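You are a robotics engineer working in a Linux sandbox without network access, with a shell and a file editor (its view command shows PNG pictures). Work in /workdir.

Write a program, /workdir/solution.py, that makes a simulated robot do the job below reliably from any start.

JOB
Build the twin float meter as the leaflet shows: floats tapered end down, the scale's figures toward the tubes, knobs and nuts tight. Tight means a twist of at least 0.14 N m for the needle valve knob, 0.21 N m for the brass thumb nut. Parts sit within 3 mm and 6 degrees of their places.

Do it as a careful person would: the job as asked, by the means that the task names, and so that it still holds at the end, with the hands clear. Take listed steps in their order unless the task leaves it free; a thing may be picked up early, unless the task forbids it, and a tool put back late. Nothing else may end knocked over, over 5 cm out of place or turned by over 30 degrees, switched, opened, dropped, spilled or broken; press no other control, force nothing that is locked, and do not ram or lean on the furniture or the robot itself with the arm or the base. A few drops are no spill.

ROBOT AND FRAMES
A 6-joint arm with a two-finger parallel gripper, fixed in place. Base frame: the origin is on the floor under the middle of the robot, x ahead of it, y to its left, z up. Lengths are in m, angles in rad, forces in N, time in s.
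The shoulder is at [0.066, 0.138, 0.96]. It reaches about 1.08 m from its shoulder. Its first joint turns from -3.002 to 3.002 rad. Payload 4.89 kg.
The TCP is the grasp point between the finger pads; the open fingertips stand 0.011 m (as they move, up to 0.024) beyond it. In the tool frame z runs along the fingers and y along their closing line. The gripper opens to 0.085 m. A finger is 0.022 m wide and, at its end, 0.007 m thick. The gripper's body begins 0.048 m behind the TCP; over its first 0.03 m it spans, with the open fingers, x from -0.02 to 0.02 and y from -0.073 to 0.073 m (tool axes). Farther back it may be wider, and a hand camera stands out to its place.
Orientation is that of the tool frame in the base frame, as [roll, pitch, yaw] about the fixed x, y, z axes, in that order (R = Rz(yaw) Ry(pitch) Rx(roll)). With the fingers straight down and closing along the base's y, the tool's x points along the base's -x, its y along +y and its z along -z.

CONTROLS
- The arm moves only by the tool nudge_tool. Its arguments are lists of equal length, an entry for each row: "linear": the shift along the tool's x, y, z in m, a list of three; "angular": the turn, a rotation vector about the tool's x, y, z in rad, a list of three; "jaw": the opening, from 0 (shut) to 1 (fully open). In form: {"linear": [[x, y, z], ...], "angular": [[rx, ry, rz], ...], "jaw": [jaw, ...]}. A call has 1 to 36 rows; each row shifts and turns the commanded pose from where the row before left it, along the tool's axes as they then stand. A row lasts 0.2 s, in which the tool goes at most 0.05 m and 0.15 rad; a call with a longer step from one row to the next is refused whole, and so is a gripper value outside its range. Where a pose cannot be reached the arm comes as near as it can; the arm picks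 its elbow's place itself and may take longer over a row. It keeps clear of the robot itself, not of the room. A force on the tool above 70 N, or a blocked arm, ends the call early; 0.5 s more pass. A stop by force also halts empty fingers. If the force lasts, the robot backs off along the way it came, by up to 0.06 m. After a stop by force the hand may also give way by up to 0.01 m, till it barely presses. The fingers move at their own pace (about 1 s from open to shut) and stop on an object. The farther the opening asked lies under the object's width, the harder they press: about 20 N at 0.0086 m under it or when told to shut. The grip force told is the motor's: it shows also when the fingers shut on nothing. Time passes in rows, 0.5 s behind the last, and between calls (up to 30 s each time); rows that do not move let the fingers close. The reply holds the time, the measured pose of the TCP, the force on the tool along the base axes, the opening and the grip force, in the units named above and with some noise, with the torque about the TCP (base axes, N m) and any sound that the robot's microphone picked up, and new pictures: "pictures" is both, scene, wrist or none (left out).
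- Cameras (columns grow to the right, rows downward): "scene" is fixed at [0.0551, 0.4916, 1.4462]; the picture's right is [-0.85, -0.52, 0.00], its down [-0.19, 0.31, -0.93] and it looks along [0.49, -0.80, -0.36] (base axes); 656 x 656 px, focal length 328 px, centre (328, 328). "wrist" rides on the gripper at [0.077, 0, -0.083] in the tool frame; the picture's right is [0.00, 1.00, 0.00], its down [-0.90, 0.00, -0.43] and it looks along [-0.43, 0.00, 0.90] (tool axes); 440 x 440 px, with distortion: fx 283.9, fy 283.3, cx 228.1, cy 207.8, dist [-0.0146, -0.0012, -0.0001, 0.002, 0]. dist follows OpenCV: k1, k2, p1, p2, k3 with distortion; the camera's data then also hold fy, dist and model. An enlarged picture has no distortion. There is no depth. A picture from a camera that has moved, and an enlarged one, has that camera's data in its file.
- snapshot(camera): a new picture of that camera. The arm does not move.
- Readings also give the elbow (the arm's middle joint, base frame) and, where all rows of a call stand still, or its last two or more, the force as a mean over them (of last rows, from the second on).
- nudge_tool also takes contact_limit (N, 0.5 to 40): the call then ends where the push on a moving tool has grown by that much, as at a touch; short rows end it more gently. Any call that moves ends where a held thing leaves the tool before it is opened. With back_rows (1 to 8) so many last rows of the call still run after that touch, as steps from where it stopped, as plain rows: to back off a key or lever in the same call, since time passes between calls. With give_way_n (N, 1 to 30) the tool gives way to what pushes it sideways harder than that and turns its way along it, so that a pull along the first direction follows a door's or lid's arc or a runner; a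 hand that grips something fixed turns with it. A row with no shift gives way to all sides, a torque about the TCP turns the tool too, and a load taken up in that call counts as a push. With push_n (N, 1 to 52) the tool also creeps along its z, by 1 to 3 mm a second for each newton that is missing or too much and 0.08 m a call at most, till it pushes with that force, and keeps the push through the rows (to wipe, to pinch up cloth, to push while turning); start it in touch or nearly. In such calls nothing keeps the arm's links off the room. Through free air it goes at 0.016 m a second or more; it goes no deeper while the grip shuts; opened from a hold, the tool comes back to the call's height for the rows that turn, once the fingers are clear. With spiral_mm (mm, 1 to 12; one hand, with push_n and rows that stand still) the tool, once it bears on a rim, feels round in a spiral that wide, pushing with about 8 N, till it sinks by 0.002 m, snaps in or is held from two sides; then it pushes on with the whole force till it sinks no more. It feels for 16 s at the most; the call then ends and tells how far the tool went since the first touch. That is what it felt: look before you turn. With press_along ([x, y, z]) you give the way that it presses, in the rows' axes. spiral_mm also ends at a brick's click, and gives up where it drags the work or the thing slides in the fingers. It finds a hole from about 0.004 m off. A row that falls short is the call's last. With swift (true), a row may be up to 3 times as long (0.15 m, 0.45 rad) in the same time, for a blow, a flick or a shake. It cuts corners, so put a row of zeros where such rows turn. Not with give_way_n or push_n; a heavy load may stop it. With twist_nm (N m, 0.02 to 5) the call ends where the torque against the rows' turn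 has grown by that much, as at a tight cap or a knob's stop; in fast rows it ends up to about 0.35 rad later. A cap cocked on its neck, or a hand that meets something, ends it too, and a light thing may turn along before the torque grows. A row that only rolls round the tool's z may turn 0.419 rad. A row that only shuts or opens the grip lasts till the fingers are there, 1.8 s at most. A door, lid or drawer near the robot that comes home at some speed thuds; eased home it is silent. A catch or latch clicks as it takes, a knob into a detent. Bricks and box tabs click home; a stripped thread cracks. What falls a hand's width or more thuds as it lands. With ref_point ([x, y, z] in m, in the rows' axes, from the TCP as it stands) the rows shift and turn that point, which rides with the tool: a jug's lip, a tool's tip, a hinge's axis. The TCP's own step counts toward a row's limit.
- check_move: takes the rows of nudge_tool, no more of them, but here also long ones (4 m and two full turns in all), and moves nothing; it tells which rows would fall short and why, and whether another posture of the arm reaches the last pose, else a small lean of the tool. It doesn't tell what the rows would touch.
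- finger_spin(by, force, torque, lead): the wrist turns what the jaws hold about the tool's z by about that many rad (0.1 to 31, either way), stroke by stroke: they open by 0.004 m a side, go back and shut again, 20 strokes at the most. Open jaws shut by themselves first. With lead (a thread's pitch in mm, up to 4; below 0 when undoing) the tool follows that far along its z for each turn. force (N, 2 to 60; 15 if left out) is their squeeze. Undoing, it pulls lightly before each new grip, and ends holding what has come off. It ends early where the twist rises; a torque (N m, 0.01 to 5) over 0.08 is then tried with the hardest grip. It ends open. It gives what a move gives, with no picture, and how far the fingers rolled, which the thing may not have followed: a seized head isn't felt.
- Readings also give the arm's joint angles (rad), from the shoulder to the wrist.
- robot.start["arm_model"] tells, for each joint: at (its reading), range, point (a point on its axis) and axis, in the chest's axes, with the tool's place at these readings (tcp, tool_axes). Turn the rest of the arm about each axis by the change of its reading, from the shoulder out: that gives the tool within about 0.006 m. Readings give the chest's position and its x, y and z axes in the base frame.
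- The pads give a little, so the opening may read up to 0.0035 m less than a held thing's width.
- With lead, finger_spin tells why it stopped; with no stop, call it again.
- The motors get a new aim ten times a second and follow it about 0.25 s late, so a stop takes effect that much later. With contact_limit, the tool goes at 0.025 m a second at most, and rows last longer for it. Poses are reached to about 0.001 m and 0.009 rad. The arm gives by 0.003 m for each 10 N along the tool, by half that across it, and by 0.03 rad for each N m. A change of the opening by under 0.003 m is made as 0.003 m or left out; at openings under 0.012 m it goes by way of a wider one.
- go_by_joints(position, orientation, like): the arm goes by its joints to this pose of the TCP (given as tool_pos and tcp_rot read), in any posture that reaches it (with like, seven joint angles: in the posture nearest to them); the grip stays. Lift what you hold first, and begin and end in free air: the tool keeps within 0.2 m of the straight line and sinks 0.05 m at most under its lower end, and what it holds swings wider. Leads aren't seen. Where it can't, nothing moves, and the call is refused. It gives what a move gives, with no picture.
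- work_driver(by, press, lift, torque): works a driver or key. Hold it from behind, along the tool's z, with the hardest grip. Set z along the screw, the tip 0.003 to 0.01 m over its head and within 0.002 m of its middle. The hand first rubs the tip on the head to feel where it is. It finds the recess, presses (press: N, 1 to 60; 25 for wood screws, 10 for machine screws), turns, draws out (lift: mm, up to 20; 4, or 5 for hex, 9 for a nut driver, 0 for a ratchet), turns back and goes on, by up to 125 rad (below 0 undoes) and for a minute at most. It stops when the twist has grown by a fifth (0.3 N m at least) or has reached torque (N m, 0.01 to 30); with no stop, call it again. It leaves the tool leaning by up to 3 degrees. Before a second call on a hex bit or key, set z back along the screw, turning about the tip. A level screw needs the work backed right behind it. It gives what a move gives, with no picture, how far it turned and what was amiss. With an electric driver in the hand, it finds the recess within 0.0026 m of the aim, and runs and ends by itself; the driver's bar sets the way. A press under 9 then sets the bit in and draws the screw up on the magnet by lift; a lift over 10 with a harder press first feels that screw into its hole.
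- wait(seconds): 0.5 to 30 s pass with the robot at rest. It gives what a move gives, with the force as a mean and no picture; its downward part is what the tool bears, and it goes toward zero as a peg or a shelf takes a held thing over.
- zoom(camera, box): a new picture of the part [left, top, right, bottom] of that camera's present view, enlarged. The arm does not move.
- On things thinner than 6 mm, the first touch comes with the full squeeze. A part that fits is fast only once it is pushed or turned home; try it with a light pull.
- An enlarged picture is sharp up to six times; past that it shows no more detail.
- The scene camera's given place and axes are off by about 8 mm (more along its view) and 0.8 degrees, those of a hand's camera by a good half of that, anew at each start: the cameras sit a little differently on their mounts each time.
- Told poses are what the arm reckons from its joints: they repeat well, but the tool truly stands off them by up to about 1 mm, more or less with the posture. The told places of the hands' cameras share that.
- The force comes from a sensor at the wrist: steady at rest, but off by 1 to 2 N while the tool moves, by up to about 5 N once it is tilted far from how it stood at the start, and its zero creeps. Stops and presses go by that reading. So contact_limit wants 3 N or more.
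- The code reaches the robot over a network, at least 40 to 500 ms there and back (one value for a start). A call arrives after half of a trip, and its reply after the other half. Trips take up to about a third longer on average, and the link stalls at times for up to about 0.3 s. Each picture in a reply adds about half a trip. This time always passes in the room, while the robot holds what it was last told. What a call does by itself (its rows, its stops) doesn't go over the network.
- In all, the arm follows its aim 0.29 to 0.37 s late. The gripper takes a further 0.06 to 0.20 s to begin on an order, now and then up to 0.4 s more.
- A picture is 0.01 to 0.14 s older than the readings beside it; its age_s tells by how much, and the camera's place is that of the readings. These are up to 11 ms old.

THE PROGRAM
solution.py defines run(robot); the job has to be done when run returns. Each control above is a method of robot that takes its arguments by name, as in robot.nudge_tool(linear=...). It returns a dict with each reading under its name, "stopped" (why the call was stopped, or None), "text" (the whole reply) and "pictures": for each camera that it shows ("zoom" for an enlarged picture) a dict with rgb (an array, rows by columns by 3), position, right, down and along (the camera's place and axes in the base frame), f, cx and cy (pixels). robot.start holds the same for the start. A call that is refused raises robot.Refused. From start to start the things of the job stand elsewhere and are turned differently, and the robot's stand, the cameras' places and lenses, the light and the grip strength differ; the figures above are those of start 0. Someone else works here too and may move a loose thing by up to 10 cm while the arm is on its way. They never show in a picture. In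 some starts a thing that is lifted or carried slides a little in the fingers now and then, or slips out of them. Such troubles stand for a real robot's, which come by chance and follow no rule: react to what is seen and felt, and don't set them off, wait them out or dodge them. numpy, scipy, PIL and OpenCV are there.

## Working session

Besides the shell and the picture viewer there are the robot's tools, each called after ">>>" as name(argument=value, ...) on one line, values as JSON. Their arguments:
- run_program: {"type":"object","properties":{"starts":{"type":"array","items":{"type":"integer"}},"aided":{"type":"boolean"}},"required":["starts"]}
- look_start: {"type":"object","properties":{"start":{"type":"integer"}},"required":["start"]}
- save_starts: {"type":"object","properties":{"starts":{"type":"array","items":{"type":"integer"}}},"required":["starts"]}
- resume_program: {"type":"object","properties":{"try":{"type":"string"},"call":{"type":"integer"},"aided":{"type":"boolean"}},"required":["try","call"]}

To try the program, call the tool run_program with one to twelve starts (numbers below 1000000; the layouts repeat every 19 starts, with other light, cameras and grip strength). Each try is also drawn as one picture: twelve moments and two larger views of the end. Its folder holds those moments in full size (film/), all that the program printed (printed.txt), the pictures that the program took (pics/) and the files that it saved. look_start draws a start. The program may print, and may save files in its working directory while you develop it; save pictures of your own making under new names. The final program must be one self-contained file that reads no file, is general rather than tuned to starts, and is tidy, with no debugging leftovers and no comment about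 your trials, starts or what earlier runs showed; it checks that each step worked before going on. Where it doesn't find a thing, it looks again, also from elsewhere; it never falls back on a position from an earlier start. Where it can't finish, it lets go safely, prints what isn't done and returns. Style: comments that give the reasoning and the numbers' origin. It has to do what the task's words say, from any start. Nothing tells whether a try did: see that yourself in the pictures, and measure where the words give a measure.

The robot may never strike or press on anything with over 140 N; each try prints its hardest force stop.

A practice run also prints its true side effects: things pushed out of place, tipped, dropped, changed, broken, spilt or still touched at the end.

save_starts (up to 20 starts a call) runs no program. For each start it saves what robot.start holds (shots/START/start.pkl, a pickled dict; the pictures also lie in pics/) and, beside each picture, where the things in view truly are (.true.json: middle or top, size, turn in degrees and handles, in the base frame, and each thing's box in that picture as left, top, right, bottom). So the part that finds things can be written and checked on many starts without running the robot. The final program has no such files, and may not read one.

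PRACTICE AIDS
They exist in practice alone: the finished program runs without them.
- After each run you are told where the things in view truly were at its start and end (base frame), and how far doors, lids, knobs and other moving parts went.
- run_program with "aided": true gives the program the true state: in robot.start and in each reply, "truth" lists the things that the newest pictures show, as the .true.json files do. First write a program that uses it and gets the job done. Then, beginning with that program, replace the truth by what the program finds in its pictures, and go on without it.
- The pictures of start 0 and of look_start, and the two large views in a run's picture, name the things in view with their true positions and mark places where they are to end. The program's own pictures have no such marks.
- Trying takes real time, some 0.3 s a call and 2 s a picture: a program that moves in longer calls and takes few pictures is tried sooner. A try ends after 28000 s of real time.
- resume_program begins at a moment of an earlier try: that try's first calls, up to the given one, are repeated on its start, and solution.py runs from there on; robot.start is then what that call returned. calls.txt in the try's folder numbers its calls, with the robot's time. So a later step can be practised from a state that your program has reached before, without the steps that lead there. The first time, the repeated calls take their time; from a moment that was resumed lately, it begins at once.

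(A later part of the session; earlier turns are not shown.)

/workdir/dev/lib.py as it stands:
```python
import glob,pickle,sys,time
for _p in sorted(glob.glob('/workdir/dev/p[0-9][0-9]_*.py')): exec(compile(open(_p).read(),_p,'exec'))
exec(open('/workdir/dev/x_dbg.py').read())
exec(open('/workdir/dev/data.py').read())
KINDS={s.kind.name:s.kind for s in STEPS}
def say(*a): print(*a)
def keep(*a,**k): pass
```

```bash
cd /workdir; cat dev/p40_arm.py dev/p50_world.py
```

```text
# ------------------------------------------------------------------- the arm

FULL_GAP = 85 * MM
STILL = np.zeros(3)


def fingertip(gap):
    """How far the fingertips stand beyond the TCP: the fingers swing on links of 57.5 mm."""
    return float(np.sqrt(57.5 ** 2 - (gap / MM / 2 - 5.5) ** 2) - 33) * MM


def shell(outline, half_width, spacing):
    """Points all over a slab whose (y, z) outline is given; it reaches half_width(z) to each side."""
    outline = np.array(outline, np.float32)
    rim = np.concatenate([np.linspace(a, b, int(np.linalg.norm(b - a) / spacing) + 1, endpoint=False)
                          for a, b in zip(outline, np.roll(outline, -1, 0))])
    low, high = outline.min(0), outline.max(0)
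    face = [(y, z) for y in np.arange(low[0], high[0], spacing) for z in np.arange(low[1], high[1], spacing)
            if cv2.pointPolygonTest(outline, (float(y), float(z)), True) > spacing / 2]
    points = [(s * half_width(z), y, z) for y, z in face for s in (-1, 1)]
    for y, z in rim:
        points += [(x, y, z) for x in np.linspace(-half_width(z), half_width(z), int(2 * half_width(z) / spacing) + 2)]
    return np.array(points)


@functools.lru_cache(None)
def gripper_balls(gap_mm):
    """The hand's surface as small balls (x, y, z, radius) in the tool frame, at an opening.

    The sizes come from the task's figures and from pictures of the hand. Where the balls lie
    far apart, or the sizes are less sure, their radius makes up for it.
    """
    face, tip = gap_mm / 2, fingertip(gap_mm * MM) / MM
    knuckle = np.interp(gap_mm, (0, 40, 85), (63, 69, 72)), np.interp(gap_mm, (0, 40, 85), (-66, -77, -90))
    finger = [
        (shell([(face, tip), (face + 7, tip), (face + 7, tip - 38), (face, tip - 38)], lambda z: 11, 2.5), 0.0),
        (shell([(face + 7, tip - 7), (face + 13, tip - 7), (face + 28, tip - 40), (face + 7, tip - 40)],
               lambda z: 7.5, 3.5), 0.5),
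        (shell([(face, tip - 40), (face + 28, tip - 40), (face + 35, tip - 53), knuckle, (45, -104), (0, -104), (0, -48)],
               lambda z: np.interp(z, (-70, -40, -30), (19.5, 18, 13.5)), 6), 1.5)]
    pieces = [(points * [1, s, 1], radius) for points, radius in finger for s in (-1, 1)]
    pieces.append((np.concatenate([circle(0, 0, z, 35, 28).points / MM for z in range(-180, -90, 10)]), 4.0))
    for near, far, low, high, half in ((66, 96, -119, -88, 20), (35, 66, -119, -92, 14), (-55, -32, -123, -87, 16)):
        block = shell([(near, low), (far, low), (far, high), (near, high)], lambda z, half=half: half, 6)
        pieces.append((block[:, [1, 0, 2]], 2.0))
    return np.concatenate([np.c_[points, np.full(len(points), radius)] for points, radius in pieces]) * MM


class Linkage:
    """The arm's joints: after the first, three parallel axes, then an offset wrist."""
    STRETCH = 0.25  # the least bend of the elbow that is used: a straight arm can't follow a line
    RESERVE = 0.08  # of each joint's range

    def __init__(self, start):
        model = start["arm_model"]
        point, axis = np.array(model["point"]), np.array(model["axis"])
        self.root = start["chest position"] + point[0]
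        self.upper, self.fore = (np.linalg.norm(np.cross(point[b] - point[a], axis[1])) for a, b in ((1, 3), (3, 4)))
        self.side = (point[5] - point[0]) @ axis[1]
        self.offset = abs((point[6] - point[5]) @ axis[5])
        self.hand = (model["tcp"] - point[5]) @ axis[6]
        self.low, self.high = np.delete(model["range"], 2, 0).T + [[self.RESERVE], [-self.RESERVE]]
        self.low[2] = self.STRETCH

    def wrist(self, position, z):
        """The wrist's middle, the first joint's angle, the parallel axes and the wrist's offset."""
        middle = position - self.hand * z
        out = middle - self.root
        azimuth = np.arctan2(out[1], out[0]) - np.arcsin(min(self.side / np.hypot(*out[:2]), 1))
        across = heading(azimuth + np.pi / 2)
        return middle, azimuth, across, unit(np.cross(z, across))

    def roll(self, pose):
        ahead = self.wrist(pose.p, pose.axis)[3]
        return float(np.arctan2(ahead @ pose.R[:, 1], -ahead @ pose.R[:, 0]))

    def rolled(self, position, z, roll):
        x = turn(z * roll) @ -self.wrist(position, z)[3]
        return Pose(position, np.c_[x, np.cross(z, x), z])

    def solve(self, pose):
        """The joint angles for a pose and balls round the forearm and wrist, or None out of reach."""
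        middle, azimuth, across, ahead = self.wrist(pose.p, pose.axis)
        corner, forward = middle - self.offset * ahead, heading(azimuth)
        far, high = (corner - self.root) @ forward, corner[2] - self.root[2]
        bend = (far ** 2 + high ** 2 - self.upper ** 2 - self.fore ** 2) / (2 * self.upper * self.fore)
        elbow = np.arccos(np.clip(bend, -1, 1))
        shoulder = np.arctan2(far, high) - np.arctan2(self.fore * np.sin(elbow), self.upper + self.fore * np.cos(elbow))
        angles = np.array([azimuth, shoulder, elbow, shoulder + elbow + np.arctan2(ahead[2], ahead @ forward),
                           angle(pose.axis, across), self.roll(pose)])
        if (angles < self.low).any() or (angles > self.high).any():
            return None
        joint = self.root + self.upper * (np.sin(shoulder) * forward + np.cos(shoulder) * EZ)
        chain = [joint, corner - self.side * across, corner, middle - 0.02 * pose.axis, middle + 0.06 * pose.axis]
        centres = np.concatenate([np.linspace(a, b, 6) for a, b in zip(chain, chain[1:])])
        return angles, np.c_[centres, np.full(len(centres), 0.052)]

    def way(self, a, b, stride, swerve):
        """Poses after a up to b, on a straight line; the last joint keeps within its range."""
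        tilt, rolls = swing(a.axis, b.axis), (self.roll(a), self.roll(b))
        count = int(max(np.linalg.norm(b.p - a.p) / stride,
                        (np.linalg.norm(tilt) + abs(rolls[1] - rolls[0])) / swerve)) + 1
        return [self.rolled(a.p + t * (b.p - a.p), turn(t * tilt) @ a.axis, rolls[0] + t * (rolls[1] - rolls[0]))
                for t in np.arange(1, count + 1) / count]


class Arm:
    """Moves the tool, and keeps the latest readings.

    Rows count from the commanded pose, which isn't told; `aim` keeps track of it. Each move ends
    about 0.25 mm off it, so to plan from the measured pose would double that error.
    """
    ROWS = 36

    def __init__(self, robot):
        self.robot, self.linkage = robot, Linkage(robot.start)
        self.note(robot.start)
        self.aim, self.opening = self.pose, self.gap

    def note(self, reply):
        self.pose = Pose(reply["tool_pos"], Rotation.from_euler("xyz", reply["tcp_rot"]).as_matrix())
        self.force, self.torque = np.array(reply["wrist_force"]), np.array(reply["ft_torque"])
        self.gap, self.stopped = reply["finger_gap"], reply["stopped"]
        self.reply = reply  #D

    def send(self, rows, **options):
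        """Runs rows of (shift, spin, opening), given in the tool's axes. False if it was stopped."""
        for first in range(0, len(rows), self.ROWS):
            shifts, spins, openings = (np.array(column, float) for column in zip(*rows[first:first + self.ROWS]))
            self.note(self.robot.nudge_tool(linear=shifts.tolist(), angular=spins.tolist(),
                                            jaw=np.clip(openings / FULL_GAP, 0, 1).tolist(), **options))
            self.opening = openings[-1]
            for shift, spin in zip(shifts, spins):
                self.aim = self.aim @ Pose(shift, turn(spin))
            off = self.pose.p - self.aim.p, turn_vector(self.pose.R @ self.aim.R.T)
            if self.stopped or np.linalg.norm(off[0]) > 5 * MM or np.linalg.norm(off[1]) > 0.05:
                self.aim = self.pose
            elif np.linalg.norm(self.force) < 2.5:
                self.aim = Pose(self.aim.p + off[0] / 4, turn(off[1] / 4) @ self.aim.R)
            if self.stopped:
                return False
        return True

    def follow(self, poses, rest=2, **options):
        """Runs through the poses, a row each, then stands for some rows. False if it was stopped."""
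        rows = []
        for a, b in zip([self.aim] + poses, poses):
            shift, spin = b.p - a.p, turn_vector(a.R.T @ b.R)
            # A row takes 0.05 m and 0.15 rad at most.
            count = int(max(np.linalg.norm(shift) / 0.049, np.linalg.norm(spin) / 0.149)) + 1
            rows += [(shift / count @ a.R @ turn(spin * k / count), spin / count, self.opening) for k in range(count)]
        return self.send(rows + [(STILL, STILL, self.opening)] * rest, **options)

    def line(self, goal, stride=0.02, **options):
        """A straight, short move, at a stride (m) a row."""
        start, spin = self.aim, turn_vector(goal.R @ self.aim.R.T)
        count = int(max(np.linalg.norm(goal.p - start.p) / stride, np.linalg.norm(spin) / 0.1)) + 1
        return self.follow([Pose(start.p + t * (goal.p - start.p), turn(t * spin) @ start.R)
                            for t in np.arange(1, count + 1) / count], **options)

    def rise(self, by):
        return self.line(self.aim.shifted(by * EZ), 0.01)

    def set_gap(self, gap):
        self.opening = gap
        self.follow([])


# ------------------------------------------------------- what stands where

class Trouble(Exception):
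    """A step didn't work; the message says what was seen or felt."""


class NoWay(Trouble):
    """The arm can't get there; nothing has moved."""


class Thing:
    def __init__(self, name, shape, pose=None, coats=()):
        self.name, self.shape, self.pose, self.coats = name, shape, pose, coats

    @property
    def middle(self):
        return self.pose(self.shape.middle)

    def distance(self, points):
        return np.min([solid.distance(self.pose.local(points)) for solid in self.shape.solids], 0)

    def balls(self):
        """Balls that cover the thing, in its own frame."""
        size = self.shape.high - self.shape.low
        counts = np.ceil(size / (8 * MM)).astype(int)
        cells = (np.indices(counts).reshape(3, -1).T + 0.5) / counts
        return np.c_[self.shape.low + cells * size, np.full(len(cells), 4 * MM)]


class Part(Thing):
    def __init__(self, kind, pose=None):
        super().__init__(kind.name, kind.shape, pose, [Coat(None, kind.hull)])
        self.kind = kind
        self.on_base = None  # once it is mounted: its pose in the base's frame


class Seat:
    """A pose for parts of some kinds, on a carrier or in the room, and how far (mm) below its rim that is."""

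    def __init__(self, kinds, local, carrier=None, depth=0):
        self.kinds, self.local, self.carrier, self.depth = kinds, local, carrier, depth * MM

    @property
    def pose(self):
        return self.local if self.carrier is None else self.carrier.pose @ self.local


def at_mm(x, y, z):
    return Pose(np.array([x, y, z]) * MM)


def placed(balls, pose):
    return np.c_[pose(balls[:, :3]), balls[:, 3]]


class Obstacles:
    """The solids of some things, as they stand now, and the bench's top."""
    FAR = 25 * MM

    def __init__(self, things, bench_height):
        self.bench_height = bench_height
        self.solids = [(solid, thing.pose) for thing in things for solid in thing.shape.solids]
        corners = np.array([pose(box_corners(solid)) for solid, pose in self.solids]).reshape(-1, 8, 3)
        self.low, self.high = corners.min(1) - self.FAR, corners.max(1) + self.FAR

    def gaps(self, balls):
        """The least gap of a set of balls (or of each of several sets) to each solid nearby."""
        x, y, z, radius = np.moveaxis(balls, -1, 0)
        gaps = [(z - radius).min(-1) - self.bench_height]
        low, high = np.array([[c.min(), c.max()] for c in (x, y, z)]).T
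        for k in np.flatnonzero(((self.low < high) & (self.high > low)).all(1)):
            (x0, y0, _), (x1, y1, z1) = self.low[k], self.high[k]
            near = (z < z1) & (x > x0) & (x < x1) & (y > y0) & (y < y1)
            if near.any():
                solid, pose = self.solids[k]
                gap = np.full(near.shape, self.FAR)
                gap[near] = solid.distance(pose.local(balls[near][:, :3])) - radius[near]
                gaps.append(gap.min(-1))
        return np.array(gaps)

    def clearance(self, balls):
        return self.gaps(balls).min(0)

    def crowding(self, balls):
        """A cost for passing near things: about 1 for each at 1 mm, and no way at all under that."""
        gaps = self.gaps(balls)
        return np.where(gaps.min(0) < 0.8 * MM, np.inf, np.exp((MM - np.maximum(gaps, 0)) / (3 * MM)).sum(0))


class World:
    """All that is known of the bench, and the arm that moves over it."""

    def __init__(self, robot):
        self.robot, self.arm = robot, Arm(robot)
        self.bench_height = BENCH_HEIGHT
        self.base = Thing("meter base", BASE, None, BASE_COATS)
        self.things, self.parts, self.holders = [], [], []
        self.held, self.in_hand = None, None

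    def standing(self, *but):
        return [t for t in [self.base] + self.things + self.parts
                if t.pose is not None and t is not self.held and t not in but]

    def move_base(self, pose):
        self.base.pose = pose
        for part in self.parts:
            if part.on_base is not None:
                part.pose = pose @ part.on_base

    def obstacles(self, *but):
        return Obstacles(self.standing(*but), self.bench_height)

    def floor(self, point):
        """The height of the broad, level surface at or under a point."""
        tops = [thing.pose.p[2] + solid.high[2] for thing in self.standing() if thing.shape.opaque
                for solid in thing.shape.solids if isinstance(solid, Box) and min((solid.high - solid.low)[:2]) > 0.1
                and solid.distance(np.r_[thing.pose.local(point)[:2], solid.high[2]]) <= 0]
        return max([self.bench_height] + [top for top in tops if top < point[2] + 3 * MM])

    def moving_balls(self):
        balls = gripper_balls(round(self.arm.gap / MM))
        return balls if self.held is None else np.r_[balls, placed(self.held.balls(), self.in_hand)]

    def clearance(self, pose, balls, obstacles):
        """Of the hand and the arm at a pose of the tool; below zero also where it is out of reach."""
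        posture = self.arm.linkage.solve(pose)
        return -1.0 if posture is None else obstacles.clearance(np.r_[placed(balls, pose), posture[1]])

    def raised(self, pose, height):
        """The pose taken up to a height, and drawn toward the robot as far as the reach asks."""
        pose = pose.shifted(max(height - pose.p[2], 0) * EZ)
        inward = unit((self.arm.linkage.root - pose.p) * [1, 1, 0])
        for _ in range(20):
            if self.arm.linkage.solve(pose) is not None:
                break
            pose = self.arm.linkage.rolled(pose.p + 0.015 * inward, pose.axis, self.arm.linkage.roll(pose))
        return pose

    def route(self, goal, balls):
        """Corner poses of the lowest clear way to the goal: up, across and down again.

        Nothing on the bench overhangs, so straight up and down are clear wherever their ends are.
        """
        start, way = self.arm.aim, self.arm.linkage.way
        obstacles = self.obstacles()
        for height in np.arange(min(start.p[2], goal.p[2]), max(start.p[2], goal.p[2]) + 0.3, 0.025):
            up, over = self.raised(start, height), self.raised(goal, height)
            legs = [(up, over, 15 * MM)]
            legs += [(a, b, 0.0) for a, b in ((start, up), (goal, over)) if np.linalg.norm((b.p - a.p)[:2]) > MM]
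            if all(self.clearance(pose, balls, obstacles) > room
                   for a, b, room in legs for pose in [b] + way(a, b, 0.02, 0.12) + ([a] if room else [])):
                return [start, up, over, goal]
        raise NoWay("no clear way for the arm")

    def travel(self, goal, gap=None):
        """Goes to a pose by a clear way; on top of it the fingers take on a new opening, if one is given."""
        if self.held is not None:
            # The part may have slid in the fingers, so it comes down slowly and stops at a touch.
            corners = self.route(goal, self.moving_balls())
            self.pass_through(corners[:3])
            self.pass_through(corners[2:], contact_limit=8)
        elif gap is None or abs(gap - self.arm.gap) < 1.5 * MM:
            self.pass_through(self.route(goal, self.moving_balls()))
        else:
            corners = self.route(goal, np.r_[self.moving_balls(), gripper_balls(round(gap / MM))])
            self.pass_through(corners[:3])
            self.arm.set_gap(gap)
            self.pass_through(corners[2:])

    def pass_through(self, corners, **options):
        poses = []
        for a, b in zip(corners, corners[1:]):
            if np.linalg.norm(b.p - a.p) > 0.1 * MM or not np.allclose(a.R, b.R, atol=1e-3):
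                # The arm follows late and cuts corners, so it stands a row at each.
                poses += self.arm.linkage.way(a, b, 0.04, 0.14) + [b]
        if poses and not self.arm.follow(poses, rest=1, **options):
            raise Trouble(f"the arm was stopped on its way: {self.arm.stopped}")
```

```bash
cd /workdir; cat dev/p60_grips.py dev/p70_eyes.py; cat dev/x_state.py | cut -c1-220; cat dev/ev.py
```

```text
# --------------------------------------------------------------------- grips

class Grip:
    """How the tool sits on a part (`tool`, in the part's frame), but for its azimuth round the axis."""

    def __init__(self, kind, tool):
        self.kind, self.tool = kind, tool
        self.turns = azimuth_turns(kind)
        # The pads are 22 mm wide and 38 mm long; a margin of 1 mm allows for a miss.
        x, _, z = tool.local(np.outer(np.arange(*kind.band, 0.5 * MM) + 0.25 * MM, EZ)).T
        depth = fingertip(kind.width) - z
        on_pad = (np.abs(x) < 10 * MM) & (depth > 0) & (depth < 36 * MM)
        self.bearing = 0.5 * MM * on_pad.sum()
        self.cost = np.inf
        if on_pad.any():
            # A good grip bears on a good length of the part, well within the pads' edges.
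            ample = min(0.75 * np.ptp(kind.band), max(0.2 * kind.band[1], 10 * MM))
            inside = np.minimum(11 * MM - np.abs(x), depth)[on_pad].max()
            self.cost = (3 * max(1 - self.bearing / ample, 0) ** 2 + 3 * max(1 - inside / (7 * MM), 0) ** 2
                         + 0.4 * (x[on_pad].mean() / (8 * MM)) ** 2 + 0.1 * angle(tool.axis, -EZ))

    def clear_of_palm(self):
        balls = gripper_balls(round(self.kind.width / MM))
        body = balls[balls[:, 3] > MM]
        return (self.kind.shape.solids[0].distance(self.tool(body[:, :3])) > body[:, 3]).all()

    def spread(self, balls, part_pose):
        """Where balls that ride with the tool are, for each azimuth."""
        centres = self.tool(balls[:, :3]) @ (part_pose.R @ self.turns).transpose(0, 2, 1) + part_pose.p
        return np.dstack([centres, np.tile(balls[:, 3], (len(self.turns), 1))])

    def slants(self, part_pose):
        """How far the tool leans off the vertical, for each azimuth."""
        return np.arccos(np.clip(-(self.turns @ self.tool.axis) @ part_pose.R[2], -1, 1))


@functools.lru_cache(None)
def azimuth_turns(kind):
    return np.array([turn((azimuth - kind.azimuths[0]) * EZ) for azimuth in kind.azimuths])


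@functools.lru_cache(None)
def grips_of(kind):
    """All grips that bear on 4 mm of the part or more. The fingers close square to its axis, and
    lean about that closing line; a spot near the part's top lies some depth behind their tips."""
    spot = max(kind.band.mean(), kind.band[1] - 14 * MM) * EZ
    grips = []
    for lean in np.radians(np.arange(-170, 181, 10)):
        R = turn(kind.azimuths[0] * EZ) @ np.diag([1, -1, -1]) @ turn(lean * EY)
        for depth, aside in itertools.product((-2, -0.5, 1, 2.5, 4, 5.5, 7, 9, 12), (0, -4, 4, -7, 7)):
            grips.append(Grip(kind, Pose(spot - R @ [aside * MM, 0, fingertip(kind.width) - depth * MM], R)))
    return [grip for grip in grips if grip.bearing >= 4 * MM]


@functools.lru_cache(None)
def swept_balls(open_mm, shut_mm):
    """The open hand, and its pads where they end up: they reach farther as they close."""
    shut = gripper_balls(shut_mm)
    return np.r_[gripper_balls(open_mm), shut[shut[:, 3] == 0][::3]]


class Stance:
    """The tool at a part, with the opening that the fingers have while they are off it."""

    def __init__(self, cost=np.inf, pose=None, gap=None):
        self.cost, self.pose, self.gap = cost, pose, gap


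STANDOFF = 40 * MM
STEEPEST = 1.75  # the tool leans at most a little beyond the level


def best_stance(world, grip, part_pose, obstacles, allowed=True, limit=np.inf):
    """The cheapest way to have a grip on a part at a pose, if one costs less than the limit."""
    best, linkage = Stance(limit), world.arm.linkage
    width, slants = round(grip.kind.width / MM), grip.slants(part_pose)
    for room, price in ((11, 0.0), (6, 0.5)):
        gap = min(width + room, 85)
        balls = swept_balls(gap, width)
        fixed = np.where(allowed & (slants < STEEPEST), price + 2 * slants ** 2, np.inf)
        if fixed.min() >= best.cost:
            break
        # A few of the balls give a bound that rules out most azimuths quickly.
        bounds = fixed + obstacles.crowding(grip.spread(balls[::11], part_pose))
        for k in np.argsort(bounds):
            if bounds[k] >= best.cost:
                break
            pose = part_pose @ Pose(R=grip.turns[k]) @ grip.tool
            posture = linkage.solve(pose)
            if posture is None or linkage.solve(pose.shifted(STANDOFF * EZ)) is None:
                continue
            # With the last joint near its middle, the camera is on the robot's side.
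            strain = 0.06 * posture[0][5] ** 2
            if bounds[k] + strain < best.cost:
                cost = fixed[k] + strain + obstacles.crowding(np.r_[placed(balls, pose), posture[1]])
                if cost < best.cost:
                    best = Stance(cost, pose, gap * MM)
    return best if best.pose is not None else Stance()


class Move:
    """A way to take a part from where it is to a goal: the stance for taking it, and the cost of it all."""

    def __init__(self, cost=np.inf, start=None, take=None, grip=None):
        self.cost, self.start, self.take, self.grip = cost, start, take, grip


def plan_move(world, part, goal, limit=np.inf):
    """The cheapest move of a part to a pose, if one costs less than the limit."""
    kind, obstacles, best = part.kind, world.obstacles(part), Move()
    tips = np.array([(x, s * (kind.width / 2 + y), fingertip(kind.width), 0)
                     for x in (-11 * MM, 0, 11 * MM) for y in (0, 10 * MM) for s in (-1, 1)])
    starts = [part.pose] + [part.pose.turned(np.pi * part.pose.R[:, 0], part.middle)] * kind.mirrored
    # A plate keeps its face to the front: then the hand's azimuth is the same at both ends.
    choices = np.eye(2, dtype=bool) if kind.plate else [True]
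    for start in sorted(starts, key=lambda pose: angle(pose.axis, goal.axis)):
        grips = [g for g in grips_of(kind) if max(g.slants(start).min(), g.slants(goal).min()) < STEEPEST
                 and g.cost + 2 * g.slants(start).min() ** 2 + 2 * g.slants(goal).min() ** 2 < limit]
        if not grips:
            continue
        # The fingertips alone tell what each grip costs at the least, so few have to be tried in full.
        taking, leaving = ((2 * np.array([g.slants(pose) for g in grips]) ** 2
                            + obstacles.crowding(np.array([g.spread(tips, pose) for g in grips]))).min(1)
                           for pose in (start, goal))
        bounds = taking + leaving + [g.cost for g in grips]
        for k in np.argsort(bounds):
            grip = grips[k]
            if bounds[k] >= limit:
                break
            for allowed in choices if grip.clear_of_palm else ():
                take = best_stance(world, grip, start, obstacles, allowed, limit - grip.cost - leaving[k])
                if take.pose is not None:
                    leave = best_stance(world, grip, goal, obstacles, allowed, limit - grip.cost - take.cost)
                    if leave.pose is not None:
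                        best = Move(grip.cost + take.cost + leave.cost, start, take, grip)
                        limit = 0.9 * best.cost - 0.05
    return best


# ------------------------------------------------------------------- looking

class Eyes:
    """Takes the wrist camera to where it sees a thing, and fits the thing to what it shows."""

    def __init__(self, world):
        self.world, self.arm, self.mount = world, world.arm, Mount()
        self.lens = View(world.robot.start["pictures"]["wrist"], self.mount)
        self.seat = self.arm.pose.inverse() @ self.lens.told

    def camera_at(self, pose):
        return pose @ self.seat @ self.mount.error

    def zoom(self, target, span):
        """An enlarged picture, about a span (m) wide at the target, from where the arm stands."""
        q = self.camera_at(self.arm.pose).local(target)
        side = self.lens.side
        # Beyond six times an enlargement shows no more.
        half = int(np.clip(self.lens.f * span / 2 / q[2], side / 12, side / 2 - 1))
        column, row = np.clip(self.lens.centre + self.lens.f * q[:2] / q[2], half, side - half).astype(int).tolist()
        reply = self.world.robot.zoom(camera="wrist", box=[column - half, row - half, column + half, row + half])
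        view = View(reply["pictures"]["zoom"], self.mount)
        view.note_hand(placed(gripper_balls(round(self.arm.gap / MM)), self.arm.pose))
        return view

    def gaze(self, target, azimuth, slant, distance):
        """The tool's pose at which the camera looks at the target from an azimuth, a slant off the vertical."""
        back = np.sin(slant) * heading(azimuth) + np.cos(slant) * EZ
        right = -heading(azimuth + np.pi / 2)
        return Pose(target + distance * back, np.c_[right, np.cross(-back, right), -back]) @ self.seat.inverse()

    def face(self, target, azimuth, slant, distance):
        """Faces a target from the given side, or from the nearest one that the arm can get to and that has a free view."""
        # Open fingers leave the widest view.
        gap = FULL_GAP if self.world.held is None else None
        balls, obstacles = gripper_balls(round(gap / MM)) if gap else self.world.moving_balls(), self.world.obstacles()
        others = [thing for thing in self.world.standing() if thing.distance(target) > 6 * MM]
        changes = sorted(itertools.product(np.arange(-2.4, 2.5, 0.3), (0, -0.2, 0.2), (0, 0.04, 0.08, -0.06, 0.14, -0.12)),
                         key=lambda c: abs(c[0]) + 2 * abs(c[1]) + 6 * abs(c[2]))
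        for aside, flatter, farther in changes:
            pose = self.gaze(target, azimuth + aside, slant + flatter, distance + farther)
            if self.world.clearance(pose, balls, obstacles) > 20 * MM and in_sight(target, self.camera_at(pose).p, others):
                with contextlib.suppress(NoWay):
                    return self.world.travel(pose, gap)
        raise NoWay("no place to look from")

    def look(self, target, span, azimuth, slant, distance):
        self.face(target, azimuth, slant, distance)
        return self.zoom(target, span)

import base64,zlib
_START,_BENCH,_OUTLINE,_STATES=pickle.loads(zlib.decompress(base64.b64decode('eJzt2gucVeP+OP7uujiSQiRKLtGdIg6zImwaOXI9R5Kp2TVT00zNpYtLhFRM5Ni+Kve7fBUnSlKzKIpIfUmJdNX9jnJy0G/vPQ1Rp+nrf87X67z+7/drZu/1rGet9Xw+z/OsNXs/dWuFB+
def _up(x): return Pose(x[1],x[2])
def restore(robot):
    robot=Spy(robot);now=robot.wait(seconds=0.5);robot.start=_START
    job=Job(robot);w=job.world;w.arm.note(now);w.arm.aim=w.arm.pose;w.arm.opening=w.arm.gap
    e=_STATES[min(_STATES,key=lambda t:abs(t-now['clock']))]
    job.finder.bench=UNSEEN_PARTS.pose=_up(_BENCH);job.finder.outline=_OUTLINE
    job.finder.eyes.mount.error=_up(e['mount'][0]);job.finder.eyes.mount.gain=e['mount'][1]
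    for name,tube,pose,mounted in e['things']:
        pose=_up(pose)
        if name=='meter base': w.base.pose=pose
        elif name=='leaflet': w.things.append(Thing(name,LEAFLET,pose,LEAFLET_COATS))
        elif name=='tray':
            t=Thing(name,TUBE_TRAY if tube else FRAME_TRAY,pose);w.things.append(t)
            w.holders+=[Seat([kind], at_mm(x, y, TRAY_FLOOR), t, 12) for kind, (x, y, _) in zip((WIDE_TUBE, NARROW_TUBE), TUBE_HOLDERS)] if tube else [Seat([SCALE, GUARD], at_mm(0, y, TRAY_FLOOR), t, 16) for y in (SCALE_
        elif any(p.name==name for p in w.parts):
            p=[p for p in w.parts if p.name==name and p.pose is None][0];p.pose=pose
            if mounted: p.on_base=w.base.pose.inverse()@pose;job.done+=1
    return job
# rebuilds worlds and views from a run's events.pkl
exec(open('/workdir/dev/lib.py').read())
class R_: pass
def up(x): return Pose(x[1],x[2]) if isinstance(x,tuple) and len(x)==3 and isinstance(x[0],str) and x[0]=='pose' else x
def events(run):
    out=[]
    with open(f'/workdir/runs/{run}/events.pkl','rb') as f:
        while True:
            try: e=pickle.load(f)
            except EOFError: break
            e={k:up(v) for k,v in e.items()};e['run']=run;out.append(e)
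    return out
import json
@functools.lru_cache(None)
def picindex(run):
    fs=sorted(glob.glob(f'/workdir/runs/{run}/pics/*_zoom.json'));js=[json.load(open(f)) for f in fs]
    js=[j.get('camera',j) if isinstance(j.get('camera'),dict) else j for j in js]
    return fs,np.array([[*np.multiply(j['position'],1e4),j['f'],j['cx'],j['cy']] for j in js])
def picfile(run,p,f,c):
    fs,A=picindex(run);d=np.abs(A-[*(p*1e4),f,c[0]+.5,c[1]+.5]).sum(1);assert d.min()<3,d.min()
    return fs[d.argmin()][:-4]+'png'
def views_of(e):
    m=Mount();m.error=up(e['mount'][0]);m.gain=e['mount'][1];V=[]
    for n,told,f,c,tool,gap in e['views']:
        told=up(told);rgb=cv2.imread(picfile(e['run'],told.p,f,c))[...,::-1].copy()
        v=View(dict(rgb=rgb,f=f,cx=c[0]+.5,cy=c[1]+.5,right=told.R[:,0],down=told.R[:,1],along=told.R[:,2],position=told.p),m)
        v.tool=up(tool);v.number=n;v.note_hand(placed(gripper_balls(round(gap/MM)),v.tool));V.append(v)
    return V
def world_of(e):
    r=R_();r.start=pickle.load(open('/workdir/shots/0/start.pkl','rb'));w=World(r)
    w.arm.pose=w.arm.aim=e['tool'];w.arm.gap=e['gap'];w.in_hand=e['in_hand']
    for name,tube,pose,mounted in e['things']:
        pose=up(pose)
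        if name=='meter base': w.base.pose=pose
        elif name=='leaflet': w.things.append(Thing(name,LEAFLET,pose,LEAFLET_COATS))
        elif name=='tray':
            t=Thing(name,TUBE_TRAY if tube else FRAME_TRAY,pose);w.things.append(t)
            w.holders+=[Seat([kind], at_mm(x, y, TRAY_FLOOR), t, 12) for kind, (x, y, _) in zip((WIDE_TUBE, NARROW_TUBE), TUBE_HOLDERS)] if tube else [Seat([SCALE, GUARD], at_mm(0, y, TRAY_FLOOR), t, 16) for y in (SCALE_HOLDER, GUARD_HOLDER)]
        elif name in KINDS:
            p=Part(KINDS[name],pose);w.parts.append(p)
            if mounted: p.on_base=w.base.pose.inverse()@pose
            if name==e['held'] and w.held is None: w.held=p
    return w
def cont(v,shape,pose,others=()): return seen_contour(v,shape,pose,others).points
```

```bash
cd /workdir; grep -v "  lower" runs/014_start0/log.txt | sed -n 1,60p | cut -c1-200; grep -n "=====" runs/014_start0/log.txt; sed -n 150,160p runs/014_start0/calls.txt | cut -c1-200; sed -n 526,532p runs/014_start0/calls.txt | cut -c1-200
```

```text
     6    4 calib 0.77 [0.6, -0.3, -1.4]
    11    6 calib 0.84 [1.7, -1.4, -1.9]
    15    8 calib 0.89 [2.8, -0.8, -1.4]
    19   10 calib 0.83 [3.6, -0.8, -1.3]
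    23   12 calib 0.82 [3.0, -0.1, -1.5]
    23   12 mount [-2.4, -0.1, -1.1] [-0.23  0.28  0.33] [1. 1. 1.]
    50   42 guesses scale plate 50 [(np.float64(1.09), [0.239, 0.086, 0.056]), (np.float64(1.02), [0.584, -0.094, 0.011]), (np.float64(0.85), [0.24, 0.091, 0.056]), (np.float64(0.82), [0.24, 0.091, 0.
    64   46 inspect 2 ['scale plate q1.35 c0.82 s0.00 e0.53 n169 at [240.0, 86.0, 56.0] tilt 0']
    64   46 guesses splash guard 10 [(np.float64(1.65), [0.258, -0.076, 0.012]), (np.float64(1.63), [0.258, -0.076, 0.012]), (np.float64(1.61), [0.257, -0.076, 0.012]), (np.float64(1.18), [0.24, 0.03,
    77   50 inspect 2 ['splash guard q0.98 c0.92 s0.18 e0.24 n151 at [221.0, -70.0, 13.0] tilt 84', 'head block q1.71 c0.82 s0.00 e0.90 n241 at [257.0, -76.0, 12.0] tilt 0']
    86   54 inspect 2 ['splash guard q1.46 c0.76 s0.00 e0.70 n167 at [241.0, 30.0, 56.0] tilt 0', 'head block q0.23 c0.00 s0.00 e0.33 n37 at [236.0, 115.0, 22.0] tilt 61']
    86   54 guesses wide tube bush 10 [(np.float64(1.6), [-0.163, -0.043, 0.013]), (np.float64(1.6), [-0.163, -0.043, 0.013]), (np.float64(1.41), [-0.269, 0.053, 0.013]), (np.float64(1.41), [-0.269, 0
   103   58 inspect 2 ['wide tube bush q0.97 c0.70 s0.00 e0.28 n408 at [-163.0, -45.0, 17.0] tilt 16', 'narrow tube bush q1.89 c0.97 s0.00 e0.92 n359 at [-163.0, -43.0, 13.0] tilt 0']
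   112   62 inspect 2 ['wide tube bush q1.89 c0.99 s0.00 e0.91 n408 at [-269.0, 53.0, 13.0] tilt 0', 'narrow tube bush q0.91 c0.99 s0.42 e0.36 n246 at [-269.0, 53.0, 20.0] tilt 133']
   112   62 guesses wide float stop 10 [(np.float64(1.54), [-0.119, -0.13, 0.01]), (np.float64(1.45), [-0.168, 0.049, 0.014]), (np.float64(1.44), [-0.168, 0.049, 0.014]), (np.float64(1.43), [-0.168, 0
   125   66 inspect 2 ['wide float stop q0.95 c0.73 s0.03 e0.26 n331 at [-119.0, -131.0, 15.0] tilt 95', 'narrow float stop q1.78 c0.94 s0.00 e0.84 n206 at [-119.0, -130.0, 10.0] tilt 0']
   135   70 inspect 2 ['wide float stop q1.76 c0.95 s0.00 e0.81 n237 at [-168.0, 48.0, 14.0] tilt 0', 'narrow float stop q0.76 c0.99 s0.49 e0.26 n223 at [-169.0, 51.0, 15.0] tilt 12']
   135   70 guesses needle valve knob 10 [(np.float64(1.57), [0.313, -0.02, 0.019]), (np.float64(1.56), [0.313, -0.02, 0.019]), (np.float64(1.52), [0.313, -0.02, 0.019]), (np.float64(1.48), [0.149, -0
   148   74 inspect 2 ['needle valve knob q1.68 c0.91 s0.00 e0.77 n225 at [314.0, -19.0, 19.0] tilt 0']
   155   78 inspect 2 ['needle valve knob q1.70 c0.92 s0.00 e0.78 n225 at [149.0, -50.0, 19.0] tilt 0']
   155   78 guesses brass thumb nut 10 [(np.float64(1.47), [0.137, 0.057, 0.012]), (np.float64(1.42), [0.137, 0.057, 0.012]), (np.float64(1.38), [0.354, -0.088, 0.013])]
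   163   82 inspect 2 ['brass thumb nut q1.69 c0.91 s0.05 e0.84 n274 at [137.0, 57.0, 12.0] tilt 0']
   173   86 inspect 2 ['brass thumb nut q1.57 c0.75 s0.04 e0.85 n274 at [354.0, -87.0, 12.0] tilt 7']
   173   86 guesses wide float 10 [(np.float64(1.2), [-0.215, -0.108, 0.016]), (np.float64(1.2), [-0.215, -0.108, 0.016])]
   183   90 inspect 2 ['wide float q1.45 c0.93 s0.01 e0.54 n245 at [-215.0, -108.0, 16.0] tilt 0']
   183   90 guesses wide sight tube 50 [(np.float64(1.39), [-0.301, -0.153, 0.054]), (np.float64(1.29), [-0.217, 0.03, 0.054]), (np.float64(1.29), [-0.217, 0.03, 0.054]), (np.float64(1.29), [-0.217, 0
   196   94 inspect 2 ['wide sight tube q1.55 c0.91 s0.00 e0.65 n489 at [-302.0, -153.0, 55.0] tilt 0', 'narrow sight tube q0.61 c0.97 s0.56 e0.24 n469 at [-299.0, -153.0, 54.0] tilt 0']
   206   98 inspect 2 ['wide sight tube q0.81 c0.70 s0.00 e0.13 n445 at [-217.0, 27.0, 54.0] tilt 0', 'narrow sight tube q1.33 c0.81 s0.00 e0.52 n445 at [-217.0, 30.0, 54.0] tilt 0']
   206   98 guesses narrow float 10 [(np.float64(1.2), [-0.393, -0.018, 0.011]), (np.float64(0.81), [0.535, 0.13, 0.012]), (np.float64(0.59), [-0.318, 0.036, 0.016]), (np.float64(0.58), [0.541, -0.078
   220  102 inspect 2 ['narrow float q1.27 c0.96 s0.31 e0.62 n232 at [-393.0, -18.0, 12.0] tilt 0']
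   225  104 inspect 3 ['narrow float q1.23 c0.95 s0.35 e0.62 n351 at [-393.0, -18.0, 12.0] tilt 0']
   225  104 found meter base [0.6, -1.1] 0 0 
   225  104 found leaflet [22.2, -26.9] 0 0 WRONG
   225  104 found tray [0.1, -0.3] 0 0 
   225  104 found tray [-0.9, -0.1] 0 0 
   225  104 found needle valve knob [0.5, -0.6, -0.2] 0 0 
   225  104 found needle valve knob [-0.0, -1.3, 0.0] 0 0 
   225  104 found wide tube bush [0.7, -0.7, 0.0] 0 0 
   225  104 found narrow tube bush [-0.1, -0.8, 0.0] 0 0 
   225  104 found wide sight tube [0.8, -0.1, 0.7] 0 0 
   225  104 found narrow sight tube [0.8, -0.4, 0.0] 0 0 
   225  104 found wide float [0.9, -0.9, 0.5] 0 0 
   225  104 found narrow float [-0.0, -0.3, 0.5] 0 0 
   225  104 found wide float stop [0.5, -0.2, 0.0] 0 0 
   225  104 found narrow float stop [0.6, -0.6, 0.0] 0 0 
   225  104 found scale plate [0.4, -0.8, 0.0] 0 0 
   225  104 found splash guard [0.2, -1.0, 0.0] 0 0 
   225  104 found head block [0.6, -1.0, 0.0] 0 0 
   225  104 found brass thumb nut [0.0, -0.5, 0.5] 0 0 
   225  104 found brass thumb nut [0.0, -1.0, 0.4] 7 6 
   225  104 ===== needle valve knob
   225  104 plan seat 0.04 grip [0.0, 0.0, 44.6] 0 slant 0
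   236  108 hover needle valve knob q1.64 c0.94 s0.00 e0.70 n112 at [149.0, -50.0, 19.0] tilt 0 [0.1, 0.0, 0.0]
   242  111 shut 26.0 19.7 [ 0.1 -0.4  0.5]
   244  113 inhand 0.83 74 [0.85, 0.85, 0.58, 0.2, 0.54] True [0.2, -0.1, 0.0] [ 0.   0.1 -0. ] gap 26.0
   251  116 inhand 0.83 73 [0.85, 0.85, 0.56, 0.3, 0.38] True [0.0, -0.0, -0.0] [ 0.   0.1 -0. ] gap 26.0
   251  117 base [0.2, 0.0, 0.0] 0.02 0.77 117
   256  120 feel [0.0, 0.0, 0.0] above 0.4 off [-0.2, 0.4, 0.4]
   258  121 start thread [ 0.2 -1.   0.2] [ 0.14  0.08 -0.01]
   267  127 base [-0.3, 0.0, 0.0] 0.02 0.9 137
51:   225  104 ===== needle valve knob
95:   517  169 ===== needle valve knob
139:   801  232 ===== wide tube bush
153:   855  258 ===== narrow tube bush
167:   910  283 ===== wide sight tube
181:   962  308 ===== narrow sight tube
195:  1014  333 ===== wide float
208:  1061  357 ===== narrow float
221:  1110  381 ===== wide float stop
235:  1160  407 ===== narrow float stop
249:  1210  432 ===== scale plate
269:  1275  463 ===== splash guard
287:  1330  491 ===== head block
307:  1403  529 ===== brass thumb nut
150 444.2 s nudge_tool
151 454.1 s nudge_tool
152 463.6 s nudge_tool
153 473.1 s nudge_tool
154 483.1 s nudge_tool
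155 493.1 s nudge_tool
156 495.9 s nudge_tool
157 497.0 s nudge_tool
158 499.5 s nudge_tool
159 500.6 s nudge_tool
160 501.9 s nudge_tool
526 1398.8 s nudge_tool
527 1399.0 s zoom
528 1403.3 s nudge_tool
529 1403.5 s zoom
530 1410.5 s nudge_tool
531 1412.2 s nudge_tool
532 1414.2 s nudge_tool
```

```bash
cd /workdir; cat dev/p20_models.py
```

```text
# ------------------------------------------------------- the things of the job
# All sizes are in mm, measured by fitting these models to enlarged pictures. Each thing's frame
# has its origin under its middle and z up, as it stands in the finished meter.

BENCH_HEIGHT = 0.74

BLOCK_TOP, PORT_TOP, ROD_TOP = 40, 49, 184
TUBE_LINE, ROD_X, SOCKET_X, PORT_X, PORT_Y = 8, 54, 22, 34, -45
FRONT_SLOT, BACK_SLOT = -18, 34

# The base's x runs to the right and its y to the back, as seen from the knobs' side.
BASE = Shape(
    [Box((-90, 90), (-68, 68), (0, 14)), Box((-66, 66), (-60, 44), (0, BLOCK_TOP)),
     Box((-88, 88), (-18, -2), (14, 36))]
    + [Post(s * ROD_X, TUBE_LINE, 4, (BLOCK_TOP, ROD_TOP)) for s in (-1, 1)]
    + [Post(s * PORT_X, PORT_Y, 8, (BLOCK_TOP, PORT_TOP)) for s in (-1, 1)],
    [rectangle(0, -8, BLOCK_TOP + 0.2, 66, 52, (24, 20), 4),
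     circle(-SOCKET_X, TUBE_LINE, BLOCK_TOP + 0.2, 17, 32), circle(SOCKET_X, TUBE_LINE, BLOCK_TOP + 0.2, 14, 28)]
    + [rectangle(0, y, BLOCK_TOP + 0.2, 40.3, 2.3, (16, 2), 1) for y in (FRONT_SLOT, BACK_SLOT)]
    + [circle(s * PORT_X, PORT_Y, PORT_TOP + 0.3, r, n) for s in (-1, 1) for r, n in ((7.9, 20), (4.3, 14))]
    + [circle(s * ROD_X, TUBE_LINE, ROD_TOP, 3, 10) for s in (-1, 1)],
    [(s * ROD_X, TUBE_LINE, (4, BLOCK_TOP + 3), (4, 160), 10) for s in (-1, 1)])


def bush_shape(r):
    return turned_shape([(0, 0), (r - 1.2, 0), (r, 1.2), (r, 18), (r - 1.9, 18), (r - 3.1, 16.8), (r - 3.1, 8), (0, 8)],
                        [circle(0, 0, 8, 1.4, 8)])


def stop_shape(r):
    return turned_shape([(0, 0), (r - 6.3, 0), (r - 4.8, 1.5), (r - 4.8, 8), (r - 1, 8), (r, 9), (r, 19),
                         (r - 1, 20), (0, 20)])


def float_shape(r, foot):
    return turned_shape([(0, 0), (foot, 0), (r, 6), (r, 19), (r, 22.5), (r - 0.4, 23), (0, 23)])


KNOB_SHAPE = turned_shape([(0, 0), (1, 0), (3, 3.6), (3, 8.5), (5.8, 8.5), (5.8, 16.5), (12, 16.5), (13, 17.4),
                           (13, 28.7), (11.9, 30), (0, 30)])
NUT_SHAPE = turned_shape([(4.3, 0), (8, 0), (8, 5), (13.2, 5), (14, 5.8), (14, 14), (13.2, 15), (4.3, 15)])


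def tube_shape(r):
    """Clear glass: it hides nothing of itself and is known by its five dark rings."""
    rings = [circle(0, 0, z, r, 36, DARK_LINE) for z in (20, 35, 50, 65, 80)]
    return Shape([Lathe([(r - 3, 0), (r, 0), (r, 100), (r - 3, 100)])], rings + [circle(0, 0, z, r, 20) for z in (0, 100)],
                 [(0, 0, (r, 0), (r, 100), 12)], clear=True)


def plate_shape(marks):
    """A plate 80 x 104 with its face toward -y; marks are edges on that face as (x, z, x, z)."""
    half = 1.6  # it is nearly 4 mm thick, but its edges are rounded
    edges = [rectangle(0, 0, z, 40, half, (16, 2), 0.7) for z in (0, 104)]
    edges += [segment((s * 40, y, 1), (s * 40, y, 103), 12) for s in (-1, 1) for y in (-half, half)]
    edges += [segment((a, -half, b), (c, -half, d), int(2 + np.hypot(c - a, d - b) / 5)) for a, b, c, d in marks]
    return Shape([Box((-40, 40), (-half, half), (0, 104))], edges)


SCALE_SHAPE = plate_shape([(s * 17, 94, s * 38, 94) for s in (-1, 1)]
                          + [(s * 15.7, 95, s * 15.7, 102) for s in (-1, 1)])
GUARD_SHAPE = plate_shape([(-39, 94, 39, 94)])
HEAD_SHAPE = Shape([Box((-66, 66), (-17, 17), (0, 16))],
                   [rectangle(0, 0, z, 66, 17, (24, 8), 5) for z in (0, 16)]
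                   + [circle(s * ROD_X, 0, 16, 4.7, 20) for s in (-1, 1)])

TRAY_FLOOR, TRAY_RIM = 4, 12


def tray_shape(holders, edges):
    rims = [Box((-125, 125), sorted((s * 126, s * 130)), (0, TRAY_RIM)) for s in (-1, 1)]
    rims += [Box(sorted((s * 121, s * 125)), (-130, 130), (0, TRAY_RIM)) for s in (-1, 1)]
    return Shape([Box((-125, 125), (-130, 130), (0, TRAY_FLOOR))] + rims + holders,
                 [rectangle(0, 0, TRAY_RIM, 124.3 - w, 129.3 - w, (30, 30), 5) for w in (0, 3)] + edges)


TUBE_HOLDERS = ((-60.5, 84, 16.5), (39.5, 84, 13.5))
KNOB_HOLDERS = ((-88, -87), (-28, -87))
SCALE_HOLDER, GUARD_HOLDER = 103.5, 47.5
TUBE_TRAY = tray_shape([Post(x, y, r, (0, 16)) for x, y, r in TUBE_HOLDERS],
                       [circle(x, y, 16, r - w, 16) for x, y, r in TUBE_HOLDERS for w in (0, 3)])
FRAME_TRAY = tray_shape([Box((-46, 46), (y - 6, y + 6), (0, 20)) for y in (SCALE_HOLDER, GUARD_HOLDER)]
                        + [Post(x, y, 7, (0, 12)) for x, y in KNOB_HOLDERS],
                        [rectangle(0, y, 20, 46, 6, (10, 2)) for y in (SCALE_HOLDER, GUARD_HOLDER)]
                        + [circle(x, y, 12, r, 10) for x, y in KNOB_HOLDERS for r in (3.5, 7)])


# An A3 sheet that leans back by 27 degrees. It is found within 6 mm, so it is made 8 mm wider.
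LEAFLET = Shape([Tent(218, 135, 260, 270)], [])


# -------------------------------------------------------------------- paints

class Paint:
    """A colour, as windows of hue (degrees), saturation and value; each may count less than fully.

    The windows hold about 98 % of a paint's pixels, once the trays are balanced to TRAY_BEIGE.
    """
    SOFTNESS = np.array([3, 0.06, 0.06], np.float32)

    def __init__(self, *windows):
        self.windows = [(np.array(w[:3], np.float32).T, w[3] if len(w) > 3 else 1) for w in windows]

    def likeness(self, hsv):
        return np.max([weight * np.clip(np.minimum(hsv - low, high - hsv) / self.SOFTNESS + 0.5, 0, 1).min(-1)
                       for (low, high), weight in self.windows], 0)


TRAY_BEIGE = np.array([185, 174, 153])
ANY_HUE = (-70, 310)
RED = Paint(((-15, 14), (0.5, 2), (0.15, 2)))
ORANGE = Paint(((15, 32), (0.7, 2), (0.25, 2)))
YELLOW = Paint(((41, 56), (0.66, 2), (0.25, 2)))
GREEN = Paint(((105, 155), (0.35, 2), (0.04, 2)))
BLUE = Paint(((213, 235), (0.5, 2), (0.15, 2)))
BLACK = Paint((ANY_HUE, (-1, 0.55), (-1, 0.24)), (ANY_HUE, (-1, 0.55), (-1, 0.33), 0.5))
WHITE = Paint((ANY_HUE, (-1, 0.13), (0.5, 2)))
# Bare metal takes on the colours round it.
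SILVER = Paint((ANY_HUE, (-1, 0.15), (0.5, 2)), (ANY_HUE, (-1, 0.4), (0.25, 2), 0.45))
# Where brass glints it is nearly white, which speaks for it only a little.
BRASS = Paint(((24, 47), (0.34, 0.72), (0.2, 2)), (ANY_HUE, (-1, 0.5), (0.92, 2), 0.6))
# Glass tints the beige trays and the blue bench toward the hues that lie between the two. Seen
# steeply it hardly does, so their own colours speak only a little against it.
TINT = ((49, 206), (-1, 0.33), (0.28, 2))
GLASS = Paint(TINT, (ANY_HUE, (-1, 2), (-1, 2), 0.33))
# A single pane may show no tint at all, so nothing speaks against it.
PANE = Paint(TINT, (ANY_HUE, (-1, 2), (-1, 2), 0.5))


class Coat:
    """A convex piece of a thing in one paint. With `beyond`, a direction and a distance (mm), it is
    drawn only for eyes on the far side of that plane: there it covers the coats listed before."""

    def __init__(self, paint, points, beyond=None):
        self.paint, self.points, self.beyond = paint, points, beyond

    def shows(self, eye):
        return self.beyond is None or eye @ self.beyond[0] > self.beyond[1] * MM


def hoops(*profile, at=(0, 0)):
    """Points round an upright axis, at each (radius, height) of a profile."""
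    return np.concatenate([circle(*at, z, r, 16).points for r, z in profile])


def block(xs, ys, zs):
    return box_corners(Box(xs, ys, zs))


# What the fixtures have in the paints of the parts.
BASE_COATS = ([Coat(BLACK, block((-92, 92), (-70, 70), (0, 14))), Coat(WHITE, block((-68, 68), (-62, 46), (14, 42)))]
              + [Coat(BRASS, hoops((11, BLOCK_TOP), (11, PORT_TOP), at=(s * PORT_X, PORT_Y))) for s in (-1, 1)]
              + [Coat(BRASS, block(sorted((s * 66, s * 90)), (-21, 1), (14, 38))) for s in (-1, 1)])
LEAFLET_COATS = [Coat(None, LEAFLET.solids[0].corners)]


# --------------------------------------------------------------------- parts

ROUND = np.radians(np.arange(0, 360, 10))
ACROSS, ENDWISE = np.radians([0, 180]), np.radians([90, 270])


class Kind:
    """A sort of part. The pads may bear on it across `width`, between the heights of `band` (mm),
    with the tool's x at one of the azimuths round the part's axis. The last coat without a
    `beyond` is the one by which it is looked for. `mirrored` parts may go in either end up."""

    def __init__(self, name, shape, coats, width, band, azimuths=ROUND, mirrored=False):
        self.name, self.shape, self.coats, self.mirrored = name, shape, coats, mirrored
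        self.azimuths, self.turned, self.plate = azimuths, azimuths is ROUND, azimuths is ENDWISE
        self.width, self.band = width * MM, np.array(band) * MM
        self.paint = [coat.paint for coat in coats if coat.beyond is None][-1]
        self.hull = np.concatenate([coat.points for coat in coats])


def bush_kind(name, r):
    return Kind(name, bush_shape(r), [Coat(GREEN, hoops((r - 1.2, 0), (r, 1.2), (r, 18)))], 2 * r, (1.2, 18))


def tube_kind(name, r):
    return Kind(name, tube_shape(r), [Coat(GLASS, hoops((r, 0), (r, 100)))], 2 * r, (60, 100), mirrored=True)


def float_kind(name, r, foot, paint):
    cap = hoops((r, 19), (r, 23))
    coats = [Coat(SILVER, cap), Coat(paint, hoops((foot, 0), (r, 6), (r, 19))), Coat(SILVER, cap, (EZ, 19))]
    return Kind(name, float_shape(r, foot), coats, 2 * r, (6, 22.5))


def stop_kind(name, r):
    coats = [Coat(ORANGE, hoops((r - 6.3, 0), (r - 4.8, 1.5), (r - 4.8, 8))), Coat(ORANGE, hoops((r, 8.5), (r, 19.5)))]
    return Kind(name, stop_shape(r), coats, 2 * r, (9, 19))


STEM = hoops((5.8, 8.5), (5.8, 16.5))
KNOB = Kind("needle valve knob", KNOB_SHAPE,
            [Coat(SILVER, hoops((1, 0), (3, 3.6), (3, 8.5))), Coat(BRASS, STEM), Coat(YELLOW, hoops((13, 17), (13, 29.5))),
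             Coat(BRASS, STEM, (-EZ, -16.5))], 26, (17.4, 28.7))
WIDE_BUSH, NARROW_BUSH = bush_kind("wide tube bush", 16.5), bush_kind("narrow tube bush", 13.5)
WIDE_TUBE, NARROW_TUBE = tube_kind("wide sight tube", 13), tube_kind("narrow sight tube", 10)
WIDE_FLOAT, NARROW_FLOAT = float_kind("wide float", 9, 6, RED), float_kind("narrow float", 6.25, 4, BLACK)
WIDE_STOP, NARROW_STOP = stop_kind("wide float stop", 14.5), stop_kind("narrow float stop", 11.5)
# The plates are held by their edges: at their slots a finger on a face would meet the stops.
SCALE = Kind("scale plate", SCALE_SHAPE,
             [Coat(WHITE, block((-40, 40), (-2, 2), (0, 104))), Coat(RED, block((-38, -16), (-2, -2), (95, 103)), (-EY, 2)),
              Coat(BLACK, block((16, 38), (-2, -2), (95, 103)), (-EY, 2))], 80, (60, 104), ENDWISE)
GUARD = Kind("splash guard", GUARD_SHAPE,
             [Coat(PANE, block((-40, 40), (-2, 2), (0, 94))), Coat(BLUE, block((-40, 40), (-2, 2), (94, 104)))],
             80, (60, 104), ENDWISE)
HEAD = Kind("head block", HEAD_SHAPE, [Coat(BLUE, block((-66, 66), (-17, 17), (0, 16)))], 34, (0, 16), ACROSS, True)
NUT = Kind("brass thumb nut", NUT_SHAPE,
           [Coat(BRASS, hoops((8, 0), (8, 5))), Coat(BRASS, hoops((14, 5.4), (14, 14.6))),
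            Coat(BLACK, hoops((4.3, 15)), (EZ, 15)), Coat(BLACK, hoops((4.3, 0)), (-EZ, 0))], 28, (5.8, 14))
```

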